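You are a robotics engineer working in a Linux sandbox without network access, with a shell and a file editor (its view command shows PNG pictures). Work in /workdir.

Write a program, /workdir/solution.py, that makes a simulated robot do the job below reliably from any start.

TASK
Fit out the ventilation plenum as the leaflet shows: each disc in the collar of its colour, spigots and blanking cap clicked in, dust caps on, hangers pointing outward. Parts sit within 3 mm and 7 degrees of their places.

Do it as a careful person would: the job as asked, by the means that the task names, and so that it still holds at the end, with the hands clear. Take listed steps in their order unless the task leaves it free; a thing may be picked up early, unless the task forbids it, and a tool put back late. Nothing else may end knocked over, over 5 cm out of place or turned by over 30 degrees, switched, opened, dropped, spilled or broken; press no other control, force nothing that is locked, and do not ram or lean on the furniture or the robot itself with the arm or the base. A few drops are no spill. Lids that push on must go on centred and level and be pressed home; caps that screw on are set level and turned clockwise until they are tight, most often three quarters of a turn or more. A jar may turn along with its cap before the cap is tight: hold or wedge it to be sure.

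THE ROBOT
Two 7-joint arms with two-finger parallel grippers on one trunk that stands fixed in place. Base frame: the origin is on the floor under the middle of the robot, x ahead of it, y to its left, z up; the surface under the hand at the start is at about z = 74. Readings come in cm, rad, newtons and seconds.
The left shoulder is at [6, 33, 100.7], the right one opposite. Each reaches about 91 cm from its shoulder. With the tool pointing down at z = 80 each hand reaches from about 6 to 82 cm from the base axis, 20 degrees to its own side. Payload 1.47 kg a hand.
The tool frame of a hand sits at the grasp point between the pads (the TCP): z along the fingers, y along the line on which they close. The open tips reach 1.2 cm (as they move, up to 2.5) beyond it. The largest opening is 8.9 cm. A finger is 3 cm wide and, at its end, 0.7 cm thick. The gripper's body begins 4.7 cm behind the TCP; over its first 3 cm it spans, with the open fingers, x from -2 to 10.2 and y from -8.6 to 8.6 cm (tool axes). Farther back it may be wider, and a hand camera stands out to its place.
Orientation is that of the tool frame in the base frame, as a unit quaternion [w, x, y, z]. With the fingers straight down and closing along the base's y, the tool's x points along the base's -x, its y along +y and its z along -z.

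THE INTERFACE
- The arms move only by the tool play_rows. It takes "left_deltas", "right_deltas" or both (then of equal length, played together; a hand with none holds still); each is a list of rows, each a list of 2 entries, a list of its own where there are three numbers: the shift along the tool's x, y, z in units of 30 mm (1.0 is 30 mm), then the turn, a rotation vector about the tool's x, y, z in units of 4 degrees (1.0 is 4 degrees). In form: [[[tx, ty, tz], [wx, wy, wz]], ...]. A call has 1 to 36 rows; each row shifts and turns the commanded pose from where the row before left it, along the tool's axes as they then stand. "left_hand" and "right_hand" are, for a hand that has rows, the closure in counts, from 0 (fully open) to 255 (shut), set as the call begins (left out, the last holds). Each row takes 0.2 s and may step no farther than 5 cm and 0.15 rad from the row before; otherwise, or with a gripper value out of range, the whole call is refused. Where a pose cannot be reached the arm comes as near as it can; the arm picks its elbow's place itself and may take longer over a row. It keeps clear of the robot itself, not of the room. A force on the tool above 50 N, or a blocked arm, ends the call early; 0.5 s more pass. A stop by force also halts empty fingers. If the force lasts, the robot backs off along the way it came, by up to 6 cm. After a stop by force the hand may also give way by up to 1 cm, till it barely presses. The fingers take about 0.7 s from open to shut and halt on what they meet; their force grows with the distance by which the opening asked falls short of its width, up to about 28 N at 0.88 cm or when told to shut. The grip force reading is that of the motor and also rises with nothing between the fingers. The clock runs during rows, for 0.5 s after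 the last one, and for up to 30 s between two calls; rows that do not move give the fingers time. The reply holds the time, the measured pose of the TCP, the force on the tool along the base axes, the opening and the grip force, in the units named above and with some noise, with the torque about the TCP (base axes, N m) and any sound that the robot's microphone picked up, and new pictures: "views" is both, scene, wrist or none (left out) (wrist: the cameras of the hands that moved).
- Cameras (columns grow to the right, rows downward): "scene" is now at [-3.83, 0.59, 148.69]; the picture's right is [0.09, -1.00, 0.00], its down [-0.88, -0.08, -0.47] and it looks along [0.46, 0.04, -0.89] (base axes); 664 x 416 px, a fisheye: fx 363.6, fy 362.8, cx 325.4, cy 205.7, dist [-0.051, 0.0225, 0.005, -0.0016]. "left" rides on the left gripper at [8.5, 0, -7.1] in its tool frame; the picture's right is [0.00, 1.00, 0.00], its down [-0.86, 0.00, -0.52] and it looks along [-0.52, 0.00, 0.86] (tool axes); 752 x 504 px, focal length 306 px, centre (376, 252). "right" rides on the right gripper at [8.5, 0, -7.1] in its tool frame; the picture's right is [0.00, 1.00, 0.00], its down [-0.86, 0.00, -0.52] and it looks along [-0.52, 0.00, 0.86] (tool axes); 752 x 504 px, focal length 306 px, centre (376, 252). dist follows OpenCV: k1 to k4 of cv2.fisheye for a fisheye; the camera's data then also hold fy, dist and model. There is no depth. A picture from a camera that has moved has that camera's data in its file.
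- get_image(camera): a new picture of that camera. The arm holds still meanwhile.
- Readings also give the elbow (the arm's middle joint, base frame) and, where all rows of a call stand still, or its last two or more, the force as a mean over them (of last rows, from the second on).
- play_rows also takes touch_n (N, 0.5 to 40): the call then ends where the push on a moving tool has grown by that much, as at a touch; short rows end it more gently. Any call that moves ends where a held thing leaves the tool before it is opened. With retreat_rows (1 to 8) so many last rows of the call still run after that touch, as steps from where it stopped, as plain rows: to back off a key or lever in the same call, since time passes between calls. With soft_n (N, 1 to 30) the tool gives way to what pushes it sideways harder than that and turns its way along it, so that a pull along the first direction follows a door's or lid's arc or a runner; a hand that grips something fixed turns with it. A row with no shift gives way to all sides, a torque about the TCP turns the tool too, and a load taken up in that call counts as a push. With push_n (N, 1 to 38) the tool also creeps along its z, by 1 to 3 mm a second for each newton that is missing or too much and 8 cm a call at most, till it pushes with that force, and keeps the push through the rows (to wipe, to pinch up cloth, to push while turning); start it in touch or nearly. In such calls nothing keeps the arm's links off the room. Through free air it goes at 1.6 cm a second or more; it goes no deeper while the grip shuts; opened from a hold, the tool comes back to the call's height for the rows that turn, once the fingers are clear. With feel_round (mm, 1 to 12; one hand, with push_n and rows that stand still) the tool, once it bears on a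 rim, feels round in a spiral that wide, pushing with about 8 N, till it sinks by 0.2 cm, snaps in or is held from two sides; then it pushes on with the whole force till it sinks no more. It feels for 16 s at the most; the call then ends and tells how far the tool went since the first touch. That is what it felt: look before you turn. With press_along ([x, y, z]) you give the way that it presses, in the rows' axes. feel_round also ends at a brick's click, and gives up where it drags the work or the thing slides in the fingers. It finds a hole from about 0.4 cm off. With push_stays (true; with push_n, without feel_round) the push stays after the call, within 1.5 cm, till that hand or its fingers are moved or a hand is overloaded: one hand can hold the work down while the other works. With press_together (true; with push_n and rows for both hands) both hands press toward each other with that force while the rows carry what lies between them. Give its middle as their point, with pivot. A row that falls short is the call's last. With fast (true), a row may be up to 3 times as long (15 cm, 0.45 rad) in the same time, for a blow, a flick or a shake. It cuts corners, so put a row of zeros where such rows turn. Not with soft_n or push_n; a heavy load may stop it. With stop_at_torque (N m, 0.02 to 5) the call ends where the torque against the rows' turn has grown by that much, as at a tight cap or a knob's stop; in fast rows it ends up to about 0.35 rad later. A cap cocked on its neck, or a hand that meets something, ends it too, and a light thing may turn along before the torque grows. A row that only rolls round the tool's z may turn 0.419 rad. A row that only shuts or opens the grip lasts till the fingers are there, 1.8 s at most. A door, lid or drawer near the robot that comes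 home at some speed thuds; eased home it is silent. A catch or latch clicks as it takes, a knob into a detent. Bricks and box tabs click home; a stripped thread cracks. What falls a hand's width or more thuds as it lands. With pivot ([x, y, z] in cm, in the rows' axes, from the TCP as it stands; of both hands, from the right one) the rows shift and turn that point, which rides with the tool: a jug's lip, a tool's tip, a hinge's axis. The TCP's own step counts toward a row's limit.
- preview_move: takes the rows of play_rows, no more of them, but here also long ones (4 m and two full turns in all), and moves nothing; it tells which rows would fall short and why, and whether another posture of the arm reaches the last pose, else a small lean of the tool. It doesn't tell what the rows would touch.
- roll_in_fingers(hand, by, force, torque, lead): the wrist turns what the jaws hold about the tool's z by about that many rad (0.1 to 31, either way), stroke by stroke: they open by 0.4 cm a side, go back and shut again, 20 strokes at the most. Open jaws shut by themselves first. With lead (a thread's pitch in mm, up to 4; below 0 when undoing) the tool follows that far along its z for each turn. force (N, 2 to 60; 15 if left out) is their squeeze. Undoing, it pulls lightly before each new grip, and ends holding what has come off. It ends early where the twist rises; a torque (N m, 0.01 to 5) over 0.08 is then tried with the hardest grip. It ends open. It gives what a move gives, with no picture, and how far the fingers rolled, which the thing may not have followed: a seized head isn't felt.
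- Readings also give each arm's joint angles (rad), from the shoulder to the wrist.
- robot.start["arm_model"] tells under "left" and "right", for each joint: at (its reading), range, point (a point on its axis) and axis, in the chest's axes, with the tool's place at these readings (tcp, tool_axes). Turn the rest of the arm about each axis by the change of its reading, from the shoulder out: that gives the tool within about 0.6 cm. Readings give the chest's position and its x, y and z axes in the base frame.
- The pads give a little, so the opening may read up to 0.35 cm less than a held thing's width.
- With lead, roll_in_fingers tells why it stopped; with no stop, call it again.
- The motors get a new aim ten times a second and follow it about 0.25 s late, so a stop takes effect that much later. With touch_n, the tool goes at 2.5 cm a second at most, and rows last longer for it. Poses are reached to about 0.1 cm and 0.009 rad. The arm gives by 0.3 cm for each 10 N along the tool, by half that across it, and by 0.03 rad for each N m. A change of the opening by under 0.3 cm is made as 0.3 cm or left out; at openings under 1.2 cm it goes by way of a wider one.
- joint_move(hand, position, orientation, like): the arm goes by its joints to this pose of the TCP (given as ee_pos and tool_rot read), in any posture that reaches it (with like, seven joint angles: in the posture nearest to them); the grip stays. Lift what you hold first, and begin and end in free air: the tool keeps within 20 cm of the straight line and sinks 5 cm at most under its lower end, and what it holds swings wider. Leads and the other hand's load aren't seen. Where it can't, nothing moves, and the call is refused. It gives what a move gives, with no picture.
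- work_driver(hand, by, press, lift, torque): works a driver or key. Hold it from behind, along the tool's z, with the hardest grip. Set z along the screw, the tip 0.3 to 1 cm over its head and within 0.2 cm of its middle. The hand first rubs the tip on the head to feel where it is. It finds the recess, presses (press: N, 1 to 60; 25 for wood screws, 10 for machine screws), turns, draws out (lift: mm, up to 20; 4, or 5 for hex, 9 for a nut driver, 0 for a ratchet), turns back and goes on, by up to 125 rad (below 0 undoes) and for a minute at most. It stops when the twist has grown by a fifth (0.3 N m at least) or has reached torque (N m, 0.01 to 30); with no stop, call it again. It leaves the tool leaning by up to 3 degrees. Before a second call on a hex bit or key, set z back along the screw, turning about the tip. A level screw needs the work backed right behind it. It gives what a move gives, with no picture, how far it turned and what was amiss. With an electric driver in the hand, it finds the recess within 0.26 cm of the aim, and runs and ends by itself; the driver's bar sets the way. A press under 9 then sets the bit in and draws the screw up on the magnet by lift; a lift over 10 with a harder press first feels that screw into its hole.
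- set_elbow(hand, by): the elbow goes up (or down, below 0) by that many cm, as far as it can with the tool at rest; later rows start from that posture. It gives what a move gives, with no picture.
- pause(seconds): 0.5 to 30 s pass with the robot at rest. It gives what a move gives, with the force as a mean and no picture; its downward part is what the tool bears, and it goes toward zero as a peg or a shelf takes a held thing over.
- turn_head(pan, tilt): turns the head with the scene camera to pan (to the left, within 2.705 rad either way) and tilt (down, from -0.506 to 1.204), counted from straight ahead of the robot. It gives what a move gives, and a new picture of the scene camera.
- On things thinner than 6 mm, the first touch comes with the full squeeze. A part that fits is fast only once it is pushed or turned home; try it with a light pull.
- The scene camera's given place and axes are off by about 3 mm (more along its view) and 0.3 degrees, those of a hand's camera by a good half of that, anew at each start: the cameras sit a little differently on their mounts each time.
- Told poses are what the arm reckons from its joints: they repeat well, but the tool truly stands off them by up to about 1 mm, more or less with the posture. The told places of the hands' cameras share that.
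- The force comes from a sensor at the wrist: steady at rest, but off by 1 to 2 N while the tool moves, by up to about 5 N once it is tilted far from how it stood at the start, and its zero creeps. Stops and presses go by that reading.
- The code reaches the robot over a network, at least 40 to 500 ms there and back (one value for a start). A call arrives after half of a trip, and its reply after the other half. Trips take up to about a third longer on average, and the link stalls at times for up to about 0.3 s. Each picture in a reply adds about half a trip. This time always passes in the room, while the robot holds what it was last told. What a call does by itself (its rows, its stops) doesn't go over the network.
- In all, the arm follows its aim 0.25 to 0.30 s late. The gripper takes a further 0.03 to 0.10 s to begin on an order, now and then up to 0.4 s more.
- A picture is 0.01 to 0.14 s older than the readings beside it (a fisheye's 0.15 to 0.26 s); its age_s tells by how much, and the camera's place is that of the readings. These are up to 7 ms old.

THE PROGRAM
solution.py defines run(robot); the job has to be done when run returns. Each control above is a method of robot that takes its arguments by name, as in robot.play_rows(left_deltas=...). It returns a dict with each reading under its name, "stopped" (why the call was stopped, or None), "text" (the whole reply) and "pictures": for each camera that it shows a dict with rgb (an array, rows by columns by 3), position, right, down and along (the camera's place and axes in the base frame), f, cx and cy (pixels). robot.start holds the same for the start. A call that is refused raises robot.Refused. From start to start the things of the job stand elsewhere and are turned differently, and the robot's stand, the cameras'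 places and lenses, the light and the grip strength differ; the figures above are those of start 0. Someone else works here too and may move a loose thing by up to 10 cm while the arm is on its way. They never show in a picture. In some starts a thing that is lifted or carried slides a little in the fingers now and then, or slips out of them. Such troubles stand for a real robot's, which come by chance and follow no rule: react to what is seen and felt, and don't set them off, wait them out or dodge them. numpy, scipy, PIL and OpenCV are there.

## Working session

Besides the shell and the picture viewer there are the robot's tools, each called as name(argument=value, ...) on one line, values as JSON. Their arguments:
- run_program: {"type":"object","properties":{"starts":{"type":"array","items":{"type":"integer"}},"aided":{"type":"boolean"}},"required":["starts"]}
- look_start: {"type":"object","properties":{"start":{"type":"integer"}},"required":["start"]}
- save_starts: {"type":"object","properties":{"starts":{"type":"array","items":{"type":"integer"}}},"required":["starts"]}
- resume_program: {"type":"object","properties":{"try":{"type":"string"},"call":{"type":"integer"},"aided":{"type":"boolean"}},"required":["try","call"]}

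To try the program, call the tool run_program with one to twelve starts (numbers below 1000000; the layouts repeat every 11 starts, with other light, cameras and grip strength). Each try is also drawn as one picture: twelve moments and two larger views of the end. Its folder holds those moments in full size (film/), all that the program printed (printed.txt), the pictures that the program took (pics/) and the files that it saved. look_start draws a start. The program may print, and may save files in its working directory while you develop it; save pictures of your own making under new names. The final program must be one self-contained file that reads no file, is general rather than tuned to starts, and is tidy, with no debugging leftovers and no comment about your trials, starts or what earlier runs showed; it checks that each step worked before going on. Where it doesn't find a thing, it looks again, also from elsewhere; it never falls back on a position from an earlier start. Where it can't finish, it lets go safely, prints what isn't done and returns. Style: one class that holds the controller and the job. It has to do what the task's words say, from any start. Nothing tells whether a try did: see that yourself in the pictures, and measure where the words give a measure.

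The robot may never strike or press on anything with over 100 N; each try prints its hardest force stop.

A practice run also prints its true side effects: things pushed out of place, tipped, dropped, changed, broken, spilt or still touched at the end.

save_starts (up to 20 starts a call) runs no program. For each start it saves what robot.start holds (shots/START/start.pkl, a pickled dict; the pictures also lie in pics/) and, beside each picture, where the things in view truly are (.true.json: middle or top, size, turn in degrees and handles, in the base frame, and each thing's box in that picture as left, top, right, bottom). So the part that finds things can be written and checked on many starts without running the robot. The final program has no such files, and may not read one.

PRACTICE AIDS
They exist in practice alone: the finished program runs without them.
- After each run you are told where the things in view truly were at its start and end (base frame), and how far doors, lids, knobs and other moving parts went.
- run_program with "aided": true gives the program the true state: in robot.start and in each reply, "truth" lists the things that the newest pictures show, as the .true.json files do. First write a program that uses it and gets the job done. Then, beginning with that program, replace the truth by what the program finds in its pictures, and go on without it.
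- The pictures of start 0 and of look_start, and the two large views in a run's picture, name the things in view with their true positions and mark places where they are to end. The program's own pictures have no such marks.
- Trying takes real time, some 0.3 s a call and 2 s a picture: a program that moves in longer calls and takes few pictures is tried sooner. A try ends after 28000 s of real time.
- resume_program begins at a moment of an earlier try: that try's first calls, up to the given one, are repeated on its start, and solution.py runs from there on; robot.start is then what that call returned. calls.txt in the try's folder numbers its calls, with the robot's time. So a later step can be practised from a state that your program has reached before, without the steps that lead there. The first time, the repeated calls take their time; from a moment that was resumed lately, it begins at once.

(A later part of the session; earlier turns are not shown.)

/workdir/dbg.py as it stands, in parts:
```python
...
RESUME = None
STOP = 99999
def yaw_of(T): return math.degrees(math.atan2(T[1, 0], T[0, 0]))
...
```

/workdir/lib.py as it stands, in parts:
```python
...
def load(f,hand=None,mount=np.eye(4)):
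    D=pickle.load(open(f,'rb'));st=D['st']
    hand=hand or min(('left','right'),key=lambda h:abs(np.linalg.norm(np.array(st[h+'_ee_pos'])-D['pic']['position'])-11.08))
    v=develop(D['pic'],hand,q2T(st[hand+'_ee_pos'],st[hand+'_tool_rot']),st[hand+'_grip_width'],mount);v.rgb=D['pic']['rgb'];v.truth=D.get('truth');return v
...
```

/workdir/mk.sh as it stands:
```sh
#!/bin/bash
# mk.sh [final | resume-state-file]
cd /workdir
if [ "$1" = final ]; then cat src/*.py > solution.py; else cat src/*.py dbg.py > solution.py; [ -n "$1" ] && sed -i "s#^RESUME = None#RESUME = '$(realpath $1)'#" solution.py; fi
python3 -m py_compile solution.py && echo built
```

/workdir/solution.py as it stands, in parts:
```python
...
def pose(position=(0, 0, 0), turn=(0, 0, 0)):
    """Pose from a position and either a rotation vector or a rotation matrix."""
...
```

```bash
cd /workdir; ./mk.sh final; ls runs/023_start22; grep -n -E "^ *[0-9]+ +[0-9.]+ +(= plan|do_step)" runs/023_start22/log.txt | cut -c1-170; cat lib.py; cat tplan.py; cat ttumble.py
```

```text
built
calls.txt
film
film.png
log.txt
meta.pkl
pics
printed.txt
solution.py
state_106.pkl
state_119.pkl
state_132.pkl
state_145.pkl
state_160.pkl
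state_173.pkl
state_187.pkl
state_200.pkl
state_214.pkl
state_227.pkl
state_240.pkl
state_253.pkl
state_267.pkl
state_282.pkl
state_296.pkl
state_31.pkl
state_46.pkl
state_64.pkl
state_78.pkl
state_92.pkl
42:  31   47.2 do_step(hanger)
44:  31   47.2  = plan: plan(1.9 right grey hanger (64.55,-17.80,74.27 y-65 t71.3) -> (42.45,0.21,77.03 y-90 t0.0) seat w4.0 lean 39) cpu 0.6
86:  46   92.8  = plan: plan(3.7 left grey hanger (58.19,-0.33,74.27 y86 t71.3) -> (42.42,27.91,77.03 y90 t0.0) seat w4.0 lean 34) cpu 0.0
130:  64  131.7 do_step(disc)
132:  64  131.7  = plan: plan(0.5 right orange disc (57.93,-28.44,74.05 y22 t0.0) -> (38.65,5.58,81.58 y90 t0.0) seat w1.2 lean 0) cpu 0.5
173:  78  159.9  = plan: plan(0.6 left purple disc (67.48,52.58,74.07 y34 t0.0) -> (38.64,14.06,81.58 y-30 t0.0) seat w1.2 lean 0) cpu 0.4
214:  92  188.0  = plan: plan(0.3 left yellow disc (57.58,14.74,74.08 y-1 t0.0) -> (38.63,22.54,81.58 y30 t0.0) seat w1.2 lean 0) cpu 0.3
254: 106  212.7  = plan: plan(1.2 left blue disc (23.55,16.43,74.05 y45 t0.0) -> (46.93,5.58,81.58 y90 t0.0) seat w1.2 lean 10) cpu 0.2
293: 119  236.5  = plan: plan(2.3 left green disc (40.82,-5.15,74.06 y42 t0.0) -> (46.91,22.54,81.58 y150 t0.0) seat w1.2 lean 20) cpu 0.1
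332: 132  261.8 do_step(blanking cap)
334: 132  261.8  = plan: plan(0.3 left black blanking cap (47.28,46.04,74.13 y169 t0.0) -> (46.92,14.06,81.98 y90 t0.0) seat w0.8 lean 0) cpu 0.0
372: 145  286.7 do_step(spigot)
374: 145  286.7  = plan: plan(0.4 left grey spigot (65.02,41.25,74.14 y0 t0.0) -> (38.63,22.54,81.98 y105 t0.0) seat w5.6 lean 0) cpu 0.5
415: 160  315.3  = plan: plan(0.3 left grey spigot (48.26,35.07,74.16 y-1 t0.0) -> (46.91,22.54,81.98 y-60 t0.0) seat w5.6 lean 0) cpu 0.4
454: 173  339.8  = plan: plan(0.9 right grey spigot (33.87,-20.29,74.11 y1 t0.0) -> (46.93,5.58,81.98 y45 t0.0) seat w5.6 lean 0) cpu 0.3
495: 187  367.4  = plan: plan(0.5 right grey spigot (36.52,-32.34,74.13 y2 t0.0) -> (38.65,5.58,81.98 y-60 t0.0) seat w5.6 lean 0) cpu 0.2
534: 200  392.7  = plan: plan(1.2 left grey spigot (58.85,27.39,74.10 y1 t0.0) -> (38.64,14.06,81.98 y-75 t0.0) seat w5.6 lean 0) cpu 0.1
575: 214  420.8 do_step(dust cap)
577: 214  420.8  = plan: plan(0.2 left red dust cap (31.56,-7.21,74.08 y161 t0.0) -> (46.93,5.58,86.18 y90 t0.0) seat w0.8 lean 0) cpu 0.2
607: 227  441.6  = plan: plan(0.4 left red dust cap (27.55,-6.99,74.09 y164 t0.0) -> (38.64,14.06,86.18 y90 t0.0) seat w0.8 lean 0) cpu 0.2
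646: 240  477.8  = plan: plan(0.5 left red dust cap (47.67,60.79,74.15 y149 t0.0) -> (46.93,5.58,86.18 y90 t0.0) seat w0.8 lean 0) cpu 0.1
685: 253  503.1  = plan: plan(0.6 right red dust cap (47.39,-28.96,74.09 y159 t0.0) -> (38.65,5.58,86.18 y-90 t0.0) seat w0.8 lean 0) cpu 0.1
726: 267  530.3  = plan: plan(1.3 left red dust cap (32.38,50.87,74.30 y139 t3.6) -> (46.91,22.54,86.18 y90 t0.0) seat w0.8 lean 4) cpu 0.1
768: 282  559.0  = plan: plan(1.4 left red dust cap (27.98,4.03,74.09 y6 t0.0) -> (38.63,22.54,86.18 y90 t0.0) seat w0.8 lean 0) cpu 0.0
import glob,pickle,os,time,sys
exec(''.join(open(f).read() for f in sorted(glob.glob('/workdir/src/*.py'))))
np.set_printoptions(precision=2,suppress=True,linewidth=200)
def q2T(p,q):
    q=np.array(q,float);q/=np.linalg.norm(q);s=np.linalg.norm(q[1:]);return pose(p,q[1:]/max(s,1e-12)*2*math.atan2(s,q[0]))
def load(f,hand=None,mount=np.eye(4)):
    D=pickle.load(open(f,'rb'));st=D['st']
    hand=hand or min(('left','right'),key=lambda h:abs(np.linalg.norm(np.array(st[h+'_ee_pos'])-D['pic']['position'])-11.08))
    v=develop(D['pic'],hand,q2T(st[hand+'_ee_pos'],st[hand+'_tool_rot']),st[hand+'_grip_width'],mount);v.rgb=D['pic']['rgb'];v.truth=D.get('truth');return v
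def draw(v,items,c=None,w=400,h=400,S=3,others=(),mask=False):
    c=project(v,apply(items[0][1],items[0][0].middle)) if c is None else np.array(c)
    rgb=v.rgb.copy()
    if mask: rgb[~v.free,2]=120
    M=np.array([[S,0,w/2-c[0]*S],[0,S,h/2-c[1]*S]]);im=cv2.warpAffine(rgb,M,(w,h),flags=cv2.INTER_CUBIC)
    for b,T in items:
        t=edge_terms(v,b,T,others,1.5)
        for u,s in zip(project(v,t.points),t.support):
            q=np.int32(np.round(M@[u[0],u[1],1]))
            if 0<=q[0]<w-1 and 0<=q[1]<h-1: im[q[1]:q[1]+2,q[0]:q[0]+2]=(0,255,255) if s>.4 else (255,0,255)
    return im
def sheet(f,ims,cols):
    ims=list(ims)+[ims[0]*0]*(-len(ims)%cols)
    cv2.imwrite(f,np.vstack([np.hstack(ims[i:i+cols]) for i in range(0,len(ims),cols)])[:,:,::-1])
def yaw(T): return math.degrees(math.atan2(T[1,0],T[0,0]))
def truth_pose(t):
    n=t['name'];b=DISC if 'disc' in n else DUST_CAP if 'dust' in n else BLANKING_CAP if 'black' in n else SPIGOT if 'spig' in n else HANGER
    R=spin('z',t['yaw'])@spin('y',t['tilt']);return b,pose(t['centre'])@R@pose(-(b.middle if b is not HANGER else np.array([1.5,0,4.25])))
def metas(d):
    out=[];f=open(d+'/meta.pkl','rb')
    while True:
        try: out.append(dict(pickle.load(f),i=len(out)))
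        except EOFError: return out
def mview(d,m):
    import json
    f=min(glob.glob(f"{d}/pics/*_{m['hand']}.json"),key=lambda f:np.abs(np.array(json.load(open(f))['position'])-m['pic']['position']).sum()*100+abs(int(os.path.basename(f).split('_')[0])-m['n'])*.01)[:-4]+'png'
    pic=dict(m['pic'],rgb=cv2.imread(f)[:,:,::-1].copy());v=develop(pic,m['hand'],m['tool'],m['opening'],m['mounts'][m['hand']]);v.rgb=pic['rgb'];v.truth=m['truth']
    if m['hand'] in m['levels']: sort_colours(v,m['levels'][m['hand']])
    return v
def topview(v,T,r=3.2,S=50):
    g=(grid(np.arange(2*r*S),np.arange(2*r*S))/S-r)[:,::-1];P=apply(T,np.column_stack([g[:,0],-g[:,1],np.zeros(len(g))]));n=int(2*r*S)
    return cv2.remap(v.rgb,project(v,P).reshape(n,n,2).astype(np.float32),None,cv2.INTER_CUBIC)
from lib import *
# offline: survey from saved pictures, then plan the whole job with instant moves
class R: Refused=KeyError
def world(k):
    f=f'/workdir/w{k}.pkl';st=pickle.load(open(f'shots/{k}/start.pkl','rb'));r=R();r.start=st;J=PlenumJob(r)
    if not os.path.exists(f):
        vs=[load(f) for f in sorted(glob.glob(f'runs/005_start{k}/s_*.pkl'))]+[J.view_from(st['pictures'][h],h) for h in SIDES]
        for h in SIDES:
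            b=bench_level([v for v in vs if v.hand==h])
            for v in vs:
                if v.hand==h: sort_colours(v,b)
        T,m=calibrate(vs,find_plenum(vs),J.mounts);T[2,3]=74;J.plenum=Record(body=PLENUM,pose=T);J.bench=find_bench(vs,T);L=find_leaflet(vs,J.bench,J.plenum)
        J.fixtures=[J.plenum,Record(body=LEAFLET_ROOM,pose=L)];rack=find_things(vs,RACK_KIND,'wood',grown(J.bench,-3),74,J.fixtures)[0];J.fixtures.append(Record(body=RACK,pose=rack[0]))
        cols=collar_colours(vs,T);J.list_seats(cols);J.take_stock(vs,J.bench);print(k,len(J.parts),'rack',rack[1])
        pickle.dump((T,J.bench,L,rack[0],cols,[(p.name,p.colour,p.pose) for p in J.parts]),open(f,'wb'));J=PlenumJob(r)
    T,J.bench,L,rack,cols,parts=pickle.load(open(f,'rb'));J.plenum=Record(body=PLENUM,pose=T);J.fixtures=[J.plenum,Record(body=LEAFLET_ROOM,pose=L),Record(body=RACK,pose=rack)];J.list_seats(cols)
    J.parts=[new_part(n,c,P) for n,c,P in parts]
    for h,s in SIDES.items(): J.state[h+'_ee_pos']=[31,38*s,111];J.state[h+'_tool_rot']=quaternion_of(spin('z',180)@DOWN)
    return J
def scramble(seed):
    rng=np.random.default_rng(seed);J=world(seed%11);P=J.plenum.pose[:3,3].copy()
    sh=np.r_[rng.choice([42.5,47.5,52.5,57.5,57.5,62.5]),rng.choice([-6,-1,4,9,14]),74]-P;sh[2]=0
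    for f in J.fixtures+J.seats: f.pose=pose(sh)@f.pose
    P+=sh;J.fixtures[1].pose=pose(P+(rng.uniform(21.5,26.5),rng.uniform(-9,9),0))@spin('z',rng.uniform(-9,9))
    J.bench=region(grid((-21,44.5),(-65,65))+P[:2]);parts=J.parts;J.parts=[]
    for p in parts:
        h=height_map(J.things(),np.float32(0))
        for _ in range(5000):
            if p.name=='hanger':
                c=J.fixtures[2].pose[:3,3]+(*rng.normal(0,(13,12)),0);T=pose((*c[:2],74))@spin('z',rng.uniform(0,360))@p.kind.rests[0];o=apply(T,p.body.edges[:,0])
                if (lookup(h,cells_of(o))<o[:,2]).all() and o[:,0].min()>P[0]-20 and np.hypot(c[0]-6,abs(c[1])-33)<76 and lookup(h,cells_of(apply(T,grid([0],span(2,.5),np.arange(9))))).max()<76: break
            else:
                c=P+(rng.uniform(-19,25),rng.uniform(-53,53),0);T=pose((*c[:2],74))@spin('z',rng.uniform(0,360));gapmin=3.4 if rng.random()<.1 else 6
                if h[around(c,gapmin)].max()==0 and 22<np.hypot(c[0]-6,abs(c[1])-33)<78 and np.hypot(*c[:2])<95: break
        p.pose=T;J.parts.append(p)
    return J
def play(J,tag):
    t0=time.time();out=[];moves=0;fail=False
    for name in KINDS:
        for i in range(30):
            seats=[s for s in J.seats if s.name==name and not s.part]
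            if not seats or not any(p.name==name for p in J.parts): break
            try: p=J.plan(seats)
            except RuntimeError: out.append(f'NOPLAN {name} {[q.pose[:3,3]-J.plenum.pose[:3,3] for q in J.parts if q.name==name]}');fail=True;break
            moves+=1;part=p.source.part;J.hand=p.hand;J.tried.append(part.pose@p.grasp)
            if p.target is None:
                m0=middle_of(part);part.pose=laid_flat(part.kind,part.body,p.moves[-1]@part.pose,74);part.weighed=False
                out.append(f"DRAG {p.hand[0]} {p.cost:.0f} {np.round(m0[:2])}->{np.round(middle_of(part)[:2])} turn {yaw(p.moves[-1]):.0f}");continue
            lean=180-tilt_of(part.pose@p.grasp)
            if p.cost>3.5 or not p.target.seat: out.append(f"{part.name[:4]} {p.hand[0]} {p.cost:.0f} ({part.pose[0,3]:.0f},{part.pose[1,3]:.0f}) L{lean:.0f}"+('' if p.target.seat else f' VIA w{p.grip.width}'))
            part.pose=p.goal
            if p.target.seat: p.target.seat.part=part;J.parts=[q for q in J.parts if q is not part]
        else: out.append('LOOP');fail=True
        if fail: break
    print(tag,'FAIL' if fail else 'ok',moves,round(time.time()-t0),'s:',' | '.join(out[:14]),flush=True)
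    if fail:
        h=height_map(J.things(),np.float32(74));im=cv2.applyColorMap(((h-74)*20).clip(0,255).astype(np.uint8),cv2.COLORMAP_VIRIDIS);c=cells_of(middle_of([q for q in J.parts if q.name==name][0]))
        cv2.imwrite(f'v/fail{tag}.png',cv2.warpAffine(im,np.float32([[3,0,200-3*c[0]],[0,3,200-3*c[1]]]),(400,400),flags=0))
if __name__=='__main__':
    for k in map(int,sys.argv[1:]): play(world(k) if k<11 else scramble(k),k)
from tplan import *
COM={'disc':(0,0,.43),'blanking cap':(0,0,1.35),'dust cap':(0,0,1.45),'spigot':(0,0,2.6),'hanger':(.5,0,5.4)}
def topple(part,T,rng):
    c=np.array(COM[part.name]);P=np.vstack([part.body.corners,part.body.edges[::3,0]])-c;R=T[:3,:3].copy();p=apply(T,c)
    steps=np.array([cv2.Rodrigues(v*np.radians(1.5))[0] for v in circle(1,24)])
    for i in range(300):
        h=-(P@(steps@R)[:,2].T).min(0);h0=-(P@R[2]).min()
        if h.min()>h0-1e-4: break
        R=steps[h.argmin()]@R
    T=pose((p[0],p[1],74))@resting(part.body,pose(turn=R),c)
    return laid_flat(part.kind,part.body,T,74) if askew(part.kind,T)<5 else T
def case(seed):
    rng=np.random.default_rng(seed);J=world(seed%11);names=list(KINDS);name=names[seed%5]
    for s in J.seats:
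        if names.index(s.name)<names.index(name): s.part=new_part(s.name,s.colour,s.pose)
    J.parts=[p for p in J.parts if names.index(p.name)>=names.index(name)]
    mine=[p for p in J.parts if p.name==name];part=mine[rng.integers(len(mine))]
    for p in mine:
        if p is not part:
            s=J.empty_seats(p.name,p.colour)[0];s.part=new_part(s.name,s.colour,s.pose)
    J.parts=[p for p in J.parts if p.name!=name]
    for p in J.parts: p.weighed=True
    h=height_map(J.things(),np.float32(0));seat=J.empty_seats(name,part.colour)[0]
    while True:
        c=middle_of(part)+(seat.pose[:3,3]-middle_of(part))*rng.uniform(0,.7)+rng.normal(0,7,3)
        T=topple(part,pose(c,turn_of(q2T((0,0,0),rng.normal(size=4))))@pose(-np.array(COM[name])),rng);o=apply(T,part.body.edges[:,0])
        if askew(part.kind,T)>30 and (lookup(h,cells_of(o))<o[:,2]).all() and lookup(J.bench,cells_of(o)).all(): break
    part.pose=T;part.weighed=False;J.parts.append(part);t0=time.time();out=[];res='LOOP';first=T
    d=np.abs(apply(inverse(J.plenum.pose),middle_of(part))[:2])-(9.2,13.5)
    for i in range(12):
        try: p=J.plan(J.empty_seats(name))
        except RuntimeError: res='NOPLAN';break
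        q=p.source.part;J.hand=p.hand;J.tried.append(q.pose@p.grasp);a0=askew(q.kind,q.pose);who='' if q is part else q.name+' '
        if p.target is None:
            m0=middle_of(q);q.pose=p.moves[-1]@q.pose;q.weighed=False;out.append(f'{who}DRAG {p.cost:.0f} {np.round(middle_of(q)-m0)[:2]}');continue
        l0,l1=(180-tilt_of(T@p.grasp) for T in (q.pose,p.goal))
        if p.target.seat: out.append(f'SEAT {p.cost:.0f} L{l0:.0f}');res='ok';break
        fall=apply(p.goal,q.body.corners)[:,2].min()-74;a1=askew(q.kind,p.goal);q.pose=topple(q,p.goal,rng);q.weighed=q.weighed and a1<5
        out.append(f'{who}{p.hand[0]}{p.cost:.0f} w{p.grip.width} L{l0:.0f}/{l1:.0f} {a0:.0f}>{a1:.0f}>{askew(q.kind,q.pose):.0f} d{fall:.1f}')
    print(seed,name,res,f'{askew(part.kind,first):.0f}deg at {np.round(first[:2,3])} wall {np.linalg.norm(d.clip(min=0)):.0f} {time.time()-t0:.0f}s:',' | '.join(out),flush=True)
    if res!='ok':
        h=height_map(J.things(),np.float32(74));im=cv2.applyColorMap(((h-74)*20).clip(0,255).astype(np.uint8),cv2.COLORMAP_VIRIDIS);c=cells_of(middle_of(part))
        cv2.imwrite(f'v/fail{seed}.png',cv2.warpAffine(im,np.float32([[3,0,200-3*c[0]],[0,3,200-3*c[1]]]),(400,400),flags=0))
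if __name__=='__main__':
    for k in map(int,sys.argv[1:]): case(k)
```

```bash
cd /workdir; export OMP_NUM_THREADS=1; python3 - <<'E'
import pickle, numpy as np
from types import SimpleNamespace as Record
D=pickle.load(open('runs/023_start22/state_214.pkl','rb'))
for s in D['seats']:
    if s.name=='spigot' and np.linalg.norm(s.pose[:2,3]-(38.65,5.58))<1: s.part=None
D['n']=232; D['hand']='right'; D['doubt']=np.array([26,-18,76.])
print([(p.name,p.pose[:3,3].round(1)) for p in D['parts']])
pickle.dump(D,open('s22.pkl','wb'))
E
./mk.sh s22.pkl; sed -i 's/^STOP = 99999/STOP = 290/' solution.py
```

```text
[('dust cap', array([31.6, -7.2, 74.1])), ('dust cap', array([27.9,  4. , 74.1])), ('dust cap', array([ 47.4, -29. ,  74.1])), ('dust cap', array([32.4, 50.9, 74.3])), ('dust cap', array([47.7, 60.8, 74.2]))]
built
```

resume_program(try="022_start22", call=232, aided=true)

```text
start 22: the program ran to its end; ended at 616 s after 59 calls; force stops 1, the hardest at 50 N; side effects: none; picture: runs/024_start22/film.png
truly, at the start (base frame, cm): green restrictor disc middle [40.9, -5.2, 75.1], turned -78.0 degrees; red dust cap middle [31.7, -7.2, 75.6], turned 161.0 degrees; blue restrictor disc middle [23.7, 16.4, 75.1], turned 45.0 degrees; red dust cap middle [47.5, -29.0, 75.6], turned -21.0 degrees; yellow restrictor disc middle [57.7, 14.7, 75.1], turned -1.0 degrees; red dust cap middle [32.5, 50.8, 75.6], turned -40.0 degrees; purple restrictor disc middle [67.6, 52.6, 75.1], turned -26.0 degrees; red dust cap middle [47.8, 60.8, 75.6], turned -32.0 degrees; orange restrictor disc middle [58.0, -28.5, 75.1], turned 143.0 degrees; red dust cap middle [28.1, 3.9, 75.6], turned 5.0 degrees; hanger bracket middle [66.6, -22.2, 74.2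], turned -66.0 degrees; hanger bracket middle [58.6, 4.4, 74.2], turned 86.0 degrees; duct spigot middle [65.2, 41.2, 76.7], turned 56.0 degrees; black blanking cap middle [47.4, 46.0, 75.6], turned -10.0 degrees; duct spigot middle [59.0, 27.3, 76.7], turned 5.0 degrees; duct spigot middle [48.4, 35.0, 76.7], turned -93.0 degrees
truly, at the end (base frame, cm): red dust cap middle [31.7, -7.2, 75.6], turned 161.0 degrees; red dust cap middle [47.5, -29.0, 75.6], turned -21.0 degrees; red dust cap middle [32.5, 50.8, 75.6], turned -40.0 degrees; red dust cap middle [47.8, 60.8, 75.6], turned -32.0 degrees; orange restrictor disc middle [38.7, 5.6, 82.6], turned -153.0 degrees; red dust cap middle [28.1, 3.9, 75.6], turned 5.0 degrees; hanger bracket middle [42.6, -1.5, 81.2], turned -90.0 degrees; hanger bracket middle [42.6, 29.5, 81.2], turned 90.0 degrees; duct spigot middle [47.0, 22.5, 84.6], turned -49.0 degrees; black blanking cap middle [47.0, 14.0, 83.5], turned -90.0 degrees; duct spigot middle [38.8, 14.0, 84.6], turned -69.0 degrees; duct spigot middle [38.8, 22.5, 84.6], turned -124.0 degrees; duct spigot middle [24.2, -19.1, 76.9], turned -116.0 degrees; duct spigot middle [47.1, 5.5, 84.6], turned 176.0 degrees
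spigot: the arm falls short
spigot: the arm falls short
spigot: the arm falls short
stopped
t 615.6 calls 291 cpu 18 MB 117
```

```bash
cd /workdir; ./mk.sh final; md5sum solution.py; cut -c1-330 runs/024_start22/log.txt | head -120
```

```text
built
c495f7c4dc8390a0a1725f93745d1ce4  solution.py
   0  490.2 find_workplace()
 232  490.2 fixtures (42.44,14.06,74.08 y0 t0.0) (64.93,7.51,74.26 y4 t0.0) (51.18,-12.45,74.03 y0 t0.0)
 232  490.2 do_step(hanger)
 232  490.2 do_step(disc)
 232  490.2 do_step(blanking cap)
 232  490.2 do_step(spigot)
 232  490.2  look_around(spigot)
 233  492.8   . play right=[7] right_hand=0 > r [ 28.97 -19.96  99.52] F[0.0, -0.3, -0.1] w8.88 q[ 0.4 -0.9  0.3  2.7 -0.   1.2  1.2] e[-13. -39. 123.] 
 234  492.8   . get_ camera=right > r [ 28.97 -19.96  99.52] F[0.0, -0.3, -0.1] w8.88 
 235  495.4   . play right=[6] right_hand=0 > r [ 28.82 -15.84  99.5 ] F[0.0, -0.4, -0.5] w8.88 q[ 0.8 -0.9 -0.1  2.7 -0.1  1.1  0.1] e[ -8. -48. 122.] 
 236  495.4   . get_ camera=right > r [ 28.82 -15.84  99.5 ] F[0.0, -0.4, -0.5] w8.88 
 237  498.0   . play right=[6] right_hand=0 > r [ 24.99 -14.62  99.53] F[0.0, 0.0, -0.4] w8.88 q[ 1.2 -1.  -0.5  2.7 -0.2  1.2 -0.9] e[  0. -54. 121.] 
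 238  498.0   . get_ camera=right > r [ 24.99 -14.62  99.53] F[0.0, 0.0, -0.4] w8.88 
 238  498.0   take_stock([3], arr(600, 370), arr(600, 370), spigot)
 238  498.0   = take_stock: None cpu 4.0
 238  498.0   parts 6 red dust cap (27.93,3.95,74.08 y4 t0.0); red dust cap (47.39,-28.96,74.09 y159 t0.0); red dust cap (31.57,-7.19,74.08 y161 t0.0); grey spigot (26.76,-19.15,77.28 y4 t94.3)
 238  498.0  = look_around: None cpu 4.3
 238  498.0  plan([1])
 238  498.0   detour(rec, [1])
 238  498.0   = detour: plan(5.8 left grey spigot (26.76,-19.15,77.28 y4 t94.3) -> (41.00,-10.00,74.08 y15 t0.0) VIA w5.6 lean 54) cpu 0.4
 238  498.0  = plan: plan(5.8 left grey spigot (26.76,-19.15,77.28 y4 t94.3) -> (41.00,-10.00,74.08 y15 t0.0) VIA w5.6 lean 54) cpu 0.6
 238  498.0  pick(plan(5.8 left grey spigot (26.76,-19.15,77.28 y4 t94.3) -> (41.00,-10.00,74.08 y15 t0.0) VIA w5.6 lean 54))
 238  498.0   park()
 239  505.8    . play right=[9] > r [ 31.04 -37.97 111.17] F[-0.2, -0.2, -0.4] w8.88 q[ 0.4 -0.8 -0.3  2.2 -0.3  1.7  0.1] e[-10. -42. 125.] 
 240  507.6    . join  > r [ 31.05 -38.   110.95] F[0.0, -0.3, -0.4] w8.88 
 241  511.4   . play left=[13] left_hand=54 > l [ 20.51 -12.69  88.52] F[0.6, -0.6, -1.0] w6.87 q[ 1.   0.3  0.6  2.1 -1.1  1.3  2.3] e[ 10.  20. 127.] left hand out of reach, approached as far as the arm can: row 10 (row 10: the arm would meet the other arm; short by 2.5 cm and 0.052 rad)
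 242  513.6   . play left=[3] > l [23.54 -5.79 89.61] F[0.4, -0.7, -0.7] w6.87 q[ 0.9  0.1  0.6  2.4 -1.1  1.1  2.2] e[  7.  26. 130.] 
 243  515.9   . play left=[5] left_hand=54 > l [ 20.61 -14.71  87.03] F[0.6, -0.6, -0.8] w6.87 q[ 1.   0.4  0.6  2.1 -1.2  1.3  2.4] e[ 11.  19. 126.] left hand out of reach, approached as far as the arm can: row 3 (row 3: the arm would meet the other arm; short by 2.3 cm and 0.017 rad)
 244  518.1   . play left=[3] > l [23.58 -7.81 88.08] F[0.7, -0.5, -0.9] w6.87 q[ 0.9  0.1  0.6  2.4 -1.2  1.1  2.3] e[  8.  25. 129.] 
 244  518.1   locate(grey spigot (26.76,-19.15,77.28 y4 t94.3))
 245  518.1    . get_ camera=left > l [23.58 -7.81 88.08] F[0.7, -0.5, -0.9] w6.87 
 245  518.1    fit (26.76,-19.15,77.28 y4 t94.3) -> (26.74,-19.17,77.21 y11 t94.4) sup 0.63
 245  518.1   TRUE err [-14.75 -33.01  -7.59] yaw 4.8 tilt 94.4/0
 246  521.1   . play left=[5] > l [ 22.87 -16.09  86.25] F[0.5, -0.6, -0.9] w6.87 q[ 1.   0.4  0.6  2.1 -1.3  1.3  2.4] e[ 12.  18. 126.] left hand out of reach, approached as far as the arm can: row 3 (row 3: the arm would meet the other arm; short by 2.8 cm and 0.017 rad)
 247  523.3   . play left=[3] > l [25.85 -9.16 87.18] F[0.7, -0.6, -0.7] w6.87 q[ 0.9  0.2  0.6  2.3 -1.3  1.1  2.4] e[ 10.  24. 129.] 
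 248  525.0   . play left=[5] > l [ 23.4  -16.31  86.27] F[0.5, -0.4, -0.6] w6.87 q[ 1.   0.4  0.6  2.1 -1.3  1.3  2.4] e[ 12.  18. 126.] left hand out of reach, approached as far as the arm can: row 3 (row 3: the arm would meet the other arm; short by 2.7 cm and 0.0 rad)
 249  526.4   . play left=[3] > l [26.4  -9.24 87.18] F[0.7, -0.5, -0.4] w6.87 q[ 0.9  0.2  0.6  2.3 -1.3  1.1  2.4] e[ 10.  24. 129.] 
 249  526.4  !! pick: RuntimeError('the arm falls short')
 249  526.4  look_around(spigot)
 249  526.4   park()
 250  529.3    . play left=[10] > l [ 30.73  37.98 111.14] F[-0.5, -0.1, -0.2] w6.87 q[ 0.8 -1.  -0.5  2.2 -0.4  1.8  0.4] e[ -7.  50. 121.] 
 251  531.4    . join  > l [ 31.02  37.92 110.99] F[-0.6, -0.2, -0.1] w6.87 
 252  533.3   . play right=[5] right_hand=0 > r [ 27.55 -18.89  99.42] F[-0.3, 0.0, -0.3] w8.88 q[ 0.1 -1.2  0.5  2.8  0.4  1.2  0.2] e[-19. -32. 117.] 
 253  533.3   . get_ camera=right > r [ 27.55 -18.89  99.42] F[-0.3, 0.0, -0.3] w8.88 
 254  535.9   . play right=[6] right_hand=0 > r [ 25.18 -15.63  99.58] F[-0.4, -0.4, -0.4] w8.88 q[ 0.5 -1.   0.1  2.8  0.3  1.2 -0.8] e[-14. -42. 121.] 
 255  535.9   . get_ camera=right > r [ 25.18 -15.63  99.58] F[-0.4, -0.4, -0.4] w8.88 
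 256  538.5   . play right=[6] right_hand=0 > r [ 21.18 -16.8   99.57] F[-0.2, -0.2, -0.5] w8.88 q[ 0.8 -0.9 -0.2  2.7  0.1  1.4 -1.8] e[ -6. -48. 123.] 
 257  538.5   . get_ camera=right > r [ 21.18 -16.8   99.57] F[-0.2, -0.2, -0.5] w8.88 
 257  538.5   take_stock([3], arr(600, 370), arr(600, 370), spigot)
 257  538.5   = take_stock: None cpu 4.2
 257  538.5   parts 6 red dust cap (27.93,3.95,74.08 y4 t0.0); red dust cap (47.39,-28.96,74.09 y159 t0.0); red dust cap (31.59,-7.21,74.08 y162 t0.0); grey spigot (26.76,-19.16,77.27 y-3 t94.3)
 257  538.5  = look_around: None cpu 4.5
 257  538.5  plan([1])
 257  538.5   detour(rec, [1])
 257  538.5   = detour: plan(6.4 left grey spigot (26.76,-19.16,77.27 y-3 t94.3) -> (41.00,-10.00,74.08 y15 t0.0) VIA w5.6 lean 44) cpu 0.4
 257  538.5  = plan: plan(6.4 left grey spigot (26.76,-19.16,77.27 y-3 t94.3) -> (41.00,-10.00,74.08 y15 t0.0) VIA w5.6 lean 44) cpu 0.5
 257  538.5  pick(plan(6.4 left grey spigot (26.76,-19.16,77.27 y-3 t94.3) -> (41.00,-10.00,74.08 y15 t0.0) VIA w5.6 lean 44))
 257  538.5   park()
 258  547.0    . play right=[12] > r [ 31.07 -37.99 111.01] F[0.0, 0.1, -0.5] w8.88 q[-0.1 -0.7 -0.   2.2 -0.   1.6 -0.2] e[-10. -31. 126.] 
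 259  551.5   . play left=[15] left_hand=54 > l [ 20.91 -13.73  88.72] F[0.5, -0.7, -0.8] w6.87 q[ 0.5  0.5  1.2  2.1 -1.2  1.4 -0.6] e[ 17.  21. 126.] left hand out of reach, approached as far as the arm can: row 13 (row 13: the arm would meet the other arm; short by 2.6 cm and 0.14 rad)
 260  552.9   . play left=[3] > l [23.87 -6.73 89.61] F[0.5, -0.7, -0.9] w6.87 q[-0.2  0.1  1.6  2.4 -1.   1.  -0.8] e[  9.  28. 130.] 
 261  554.3   . play left=[3] left_hand=54 > l [ 21.2  -14.83  87.59] F[0.7, -0.7, -0.3] w6.87 q[-0.6 -0.5  2.1  2.2 -0.5  0.8 -1.2] e[ -4.  20. 126.] left hand out of reach, approached as far as the arm can: row 2 (row 2: the arm would meet the other arm; short by 0.9 cm and 0.017 rad)
 262  556.5   . play left=[3] > l [24.2  -7.89 88.57] F[0.4, -0.8, -1.1] w6.87 q[-0.3 -0.2  1.7  2.4 -0.9  0.8 -1. ] e[  2.  26. 129.] 
 262  556.5   locate(grey spigot (26.76,-19.16,77.27 y-3 t94.3))
 263  556.5    . get_ camera=left > l [24.2  -7.89 88.57] F[0.4, -0.8, -1.1] w6.87 
 263  556.5    fit (26.76,-19.06,77.27 y-3 t94.3) -> (26.76,-19.12,77.20 y43 t94.3) sup 0.73
 263  556.5   TRUE err [-14.72 -32.95  -7.6 ] yaw 6.8 tilt 94.3/0
 264  558.5   . play left=[5] > l [ 23.33 -14.62  86.61] F[0.9, -0.6, -0.6] w6.87 q[-0.7 -0.5  2.1  2.2 -0.5  0.7 -1.3] e[ -4.  19. 125.] left hand out of reach, approached as far as the arm can: row 2 (row 2: the arm would meet the other arm; short by 1.4 cm and 0.017 rad)
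 265  560.1   . play left=[3] > l [26.36 -7.56 87.62] F[0.5, -0.7, -0.8] w6.87 q[-0.4 -0.2  1.8  2.4 -0.9  0.7 -1.1] e[  1.  25. 129.] 
 266  561.5   . play left=[5] > l [ 24.05 -14.55  86.38] F[0.6, -0.4, -0.9] w6.87 q[-0.7 -0.5  2.1  2.2 -0.6  0.7 -1.3] e[ -3.  19. 125.] left hand out of reach, approached as far as the arm can: row 2 (row 2: the arm would meet the other arm; short by 1.6 cm and 0.0 rad)
 267  563.0   . play left=[3] > l [27.06 -7.46 87.41] F[0.2, -1.1, -0.7] w6.87 q[-0.5 -0.3  1.8  2.4 -0.9  0.7 -1.2] e[  1.  25. 129.] 
 267  563.0  !! pick: RuntimeError('the arm falls short')
 267  563.0  look_around(spigot)
 267  563.0   park()
 268  566.9    . play left=[15] > l [ 30.75  37.94 111.22] F[-0.5, -0.3, -0.2] w6.87 q[-0.3 -0.7  0.1  2.2  0.   1.6 -0.2] e[ -9.  28. 126.] 
 269  569.4   . play right=[8] right_hand=0 > r [ 25.45 -22.33  99.52] F[-0.2, -0.1, -0.3] w8.88 q[-0.3 -1.2  0.7  2.6  0.4  1.5  1.2] e[-18. -22. 114.] 
 270  569.4   . get_ camera=right > r [ 25.45 -22.33  99.52] F[-0.2, -0.1, -0.3] w8.88 
 271  572.0   . play right=[6] right_hand=0 > r [ 27.67 -18.83  99.54] F[-0.2, -0.2, -0.4] w8.88 q[ 0.1 -1.1  0.4  2.8  0.3  1.2  0.2] e[-18. -34. 118.] 
 272  572.0   . get_ camera=right > r [ 27.67 -18.83  99.54] F[-0.2, -0.2, -0.4] w8.88 
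 273  574.6   . play right=[6] right_hand=0 > r [ 25.1  -15.57  99.51] F[-0.1, -0.2, -0.8] w8.88 q[ 0.5 -1.   0.   2.8  0.2  1.2 -0.8] e[-13. -44. 121.] 
 274  574.6   . get_ camera=right > r [ 25.1  -15.57  99.51] F[-0.1, -0.2, -0.8] w8.88 
 274  574.6   take_stock([3], arr(600, 370), arr(600, 370), spigot)
 274  574.6   = take_stock: None cpu 4.2
 274  574.6   parts 6 red dust cap (27.93,3.95,74.08 y4 t0.0); red dust cap (47.39,-28.96,74.09 y159 t0.0); red dust cap (31.60,-7.22,74.09 y161 t0.0); grey spigot (26.77,-19.18,77.27 y-3 t94.3)
 274  574.6  = look_around: None cpu 4.5
 274  574.6  plan([1])
 274  574.6   detour(rec, [1])
 274  574.6   = detour: plan(9.0 left grey spigot (26.77,-19.18,77.27 y-3 t94.3) -> (41.00,-10.00,74.08 y15 t0.0) VIA w5.6 lean 54) cpu 0.4
 274  574.6  = plan: plan(9.0 left grey spigot (26.77,-19.18,77.27 y-3 t94.3) -> (41.00,-10.00,74.08 y15 t0.0) VIA w5.6 lean 54) cpu 0.5
 274  574.6  pick(plan(9.0 left grey spigot (26.77,-19.18,77.27 y-3 t94.3) -> (41.00,-10.00,74.08 y15 t0.0) VIA w5.6 lean 54))
 274  574.6   park()
 275  582.0    . play right=[7] > r [ 30.92 -38.11 111.02] F[0.2, 0.6, -0.7] w8.88 q[-0.1 -0.7 -0.1  2.2 -0.1  1.6 -0.1] e[-10. -32. 126.] 
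 276  586.8   . play left=[12] left_hand=54 > l [ 20.87 -12.34  88.9 ] F[0.7, -1.0, -0.7] w6.87 q[ 0.9  0.3  0.7  2.1 -1.1  1.4  2.3] e[ 11.  20. 127.] left hand out of reach, approached as far as the arm can: row 10 (row 10: the arm would meet the other arm; short by 2.9 cm and 0.052 rad)
 277  589.0   . play left=[3] > l [23.84 -5.45 89.89] F[0.8, -1.2, -0.6] w6.87 q[ 0.8  0.1  0.7  2.4 -1.1  1.2  2.2] e[  7.  27. 130.] 
 278  591.3   . play left=[4] left_hand=54 > l [ 20.84 -14.41  87.18] F[0.8, -0.8, -0.5] w6.87 q[ 1.   0.4  0.7  2.1 -1.3  1.3  2.4] e[ 12.  19. 126.] left hand out of reach, approached as far as the arm can: row 3 (row 3: the arm would meet the other arm; short by 2.6 cm and 0.017 rad)
 279  593.5   . play left=[3] > l [23.71 -7.5  88.2 ] F[0.8, -0.7, -0.4] w6.87 q[ 0.8  0.1  0.7  2.4 -1.2  1.1  2.3] e[  9.  25. 129.] 
 279  593.5   locate(grey spigot (26.77,-19.18,77.27 y-3 t94.3))
 280  593.5    . get_ camera=left > l [23.71 -7.5  88.2 ] F[0.8, -0.7, -0.4] w6.87 
 280  593.5    fit (26.77,-19.18,77.27 y-3 t94.3) -> (26.76,-19.18,77.21 y16 t95.1) sup 0.67
 280  593.5   TRUE err [-14.73 -33.03  -7.63] yaw -5.3 tilt 95.1/0
 281  596.4   . play left=[5] > l [ 22.91 -15.91  86.22] F[0.8, -0.8, -0.7] w6.87 q[ 1.   0.5  0.7  2.1 -1.3  1.3  2.4] e[ 13.  18. 125.] left hand out of reach, approached as far as the arm can: row 3 (row 3: the arm would meet the other arm; short by 3.0 cm and 0.017 rad)
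 282  598.7   . play left=[3] > l [25.94 -9.01 87.19] F[1.0, -0.8, -0.7] w6.87 q[ 0.8  0.2  0.7  2.3 -1.3  1.1  2.4] e[ 10.  23. 128.] 
 283  600.9   . play left=[5] > l [ 23.54 -16.05  86.22] F[0.9, -0.8, -0.7] w6.87 q[ 1.   0.5  0.7  2.1 -1.4  1.3  2.4] e[ 13.  18. 125.] left hand out of reach, approached as far as the arm can: row 3 (row 3: the arm would meet the other arm; short by 2.7 cm and 0.0 rad)
 284  603.2   . play left=[3] > l [26.6  -9.1  87.18] F[0.6, -0.7, -0.7] w6.87 q[ 0.8  0.2  0.7  2.3 -1.3  1.1  2.4] e[ 11.  23. 129.] 
 284  603.2  !! pick: RuntimeError('the arm falls short')
 284  603.2  look_around(spigot)
 284  603.2   park()
 285  606.1    . play left=[10] > l [ 31.04  38.01 111.07] F[-0.5, -0.4, -0.3] w6.87 q[ 0.7 -0.9 -0.5  2.2 -0.4  1.8  0.3] e[ -8.  48. 122.] 
 286  608.3    . join  > l [ 30.97  37.93 110.96] F[-0.6, -0.2, -0.2] w6.87 
 287  610.4   . play right=[6] right_hand=0 > r [ 27.16 -20.88  99.64] F[-0.2, 0.0, -0.2] w8.88 q[-0.1 -1.2  0.6  2.7  0.3  1.3  0.8] e[-19. -29. 116.] 
 288  610.4   . get_ camera=right > r [ 27.16 -20.88  99.64] F[-0.2, 0.0, -0.2] w8.88 
 289  613.0   . play right=[6] right_hand=0 > r [ 26.89 -16.86  99.53] F[-0.1, -0.3, -0.3] w8.88 q[ 0.4 -1.1  0.2  2.8  0.3  1.2 -0.2] e[-16. -40. 120.] 
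 290  613.0   . get_ camera=right > r [ 26.89 -16.86  99.53] F[-0.1, -0.3, -0.3] w8.88 
```

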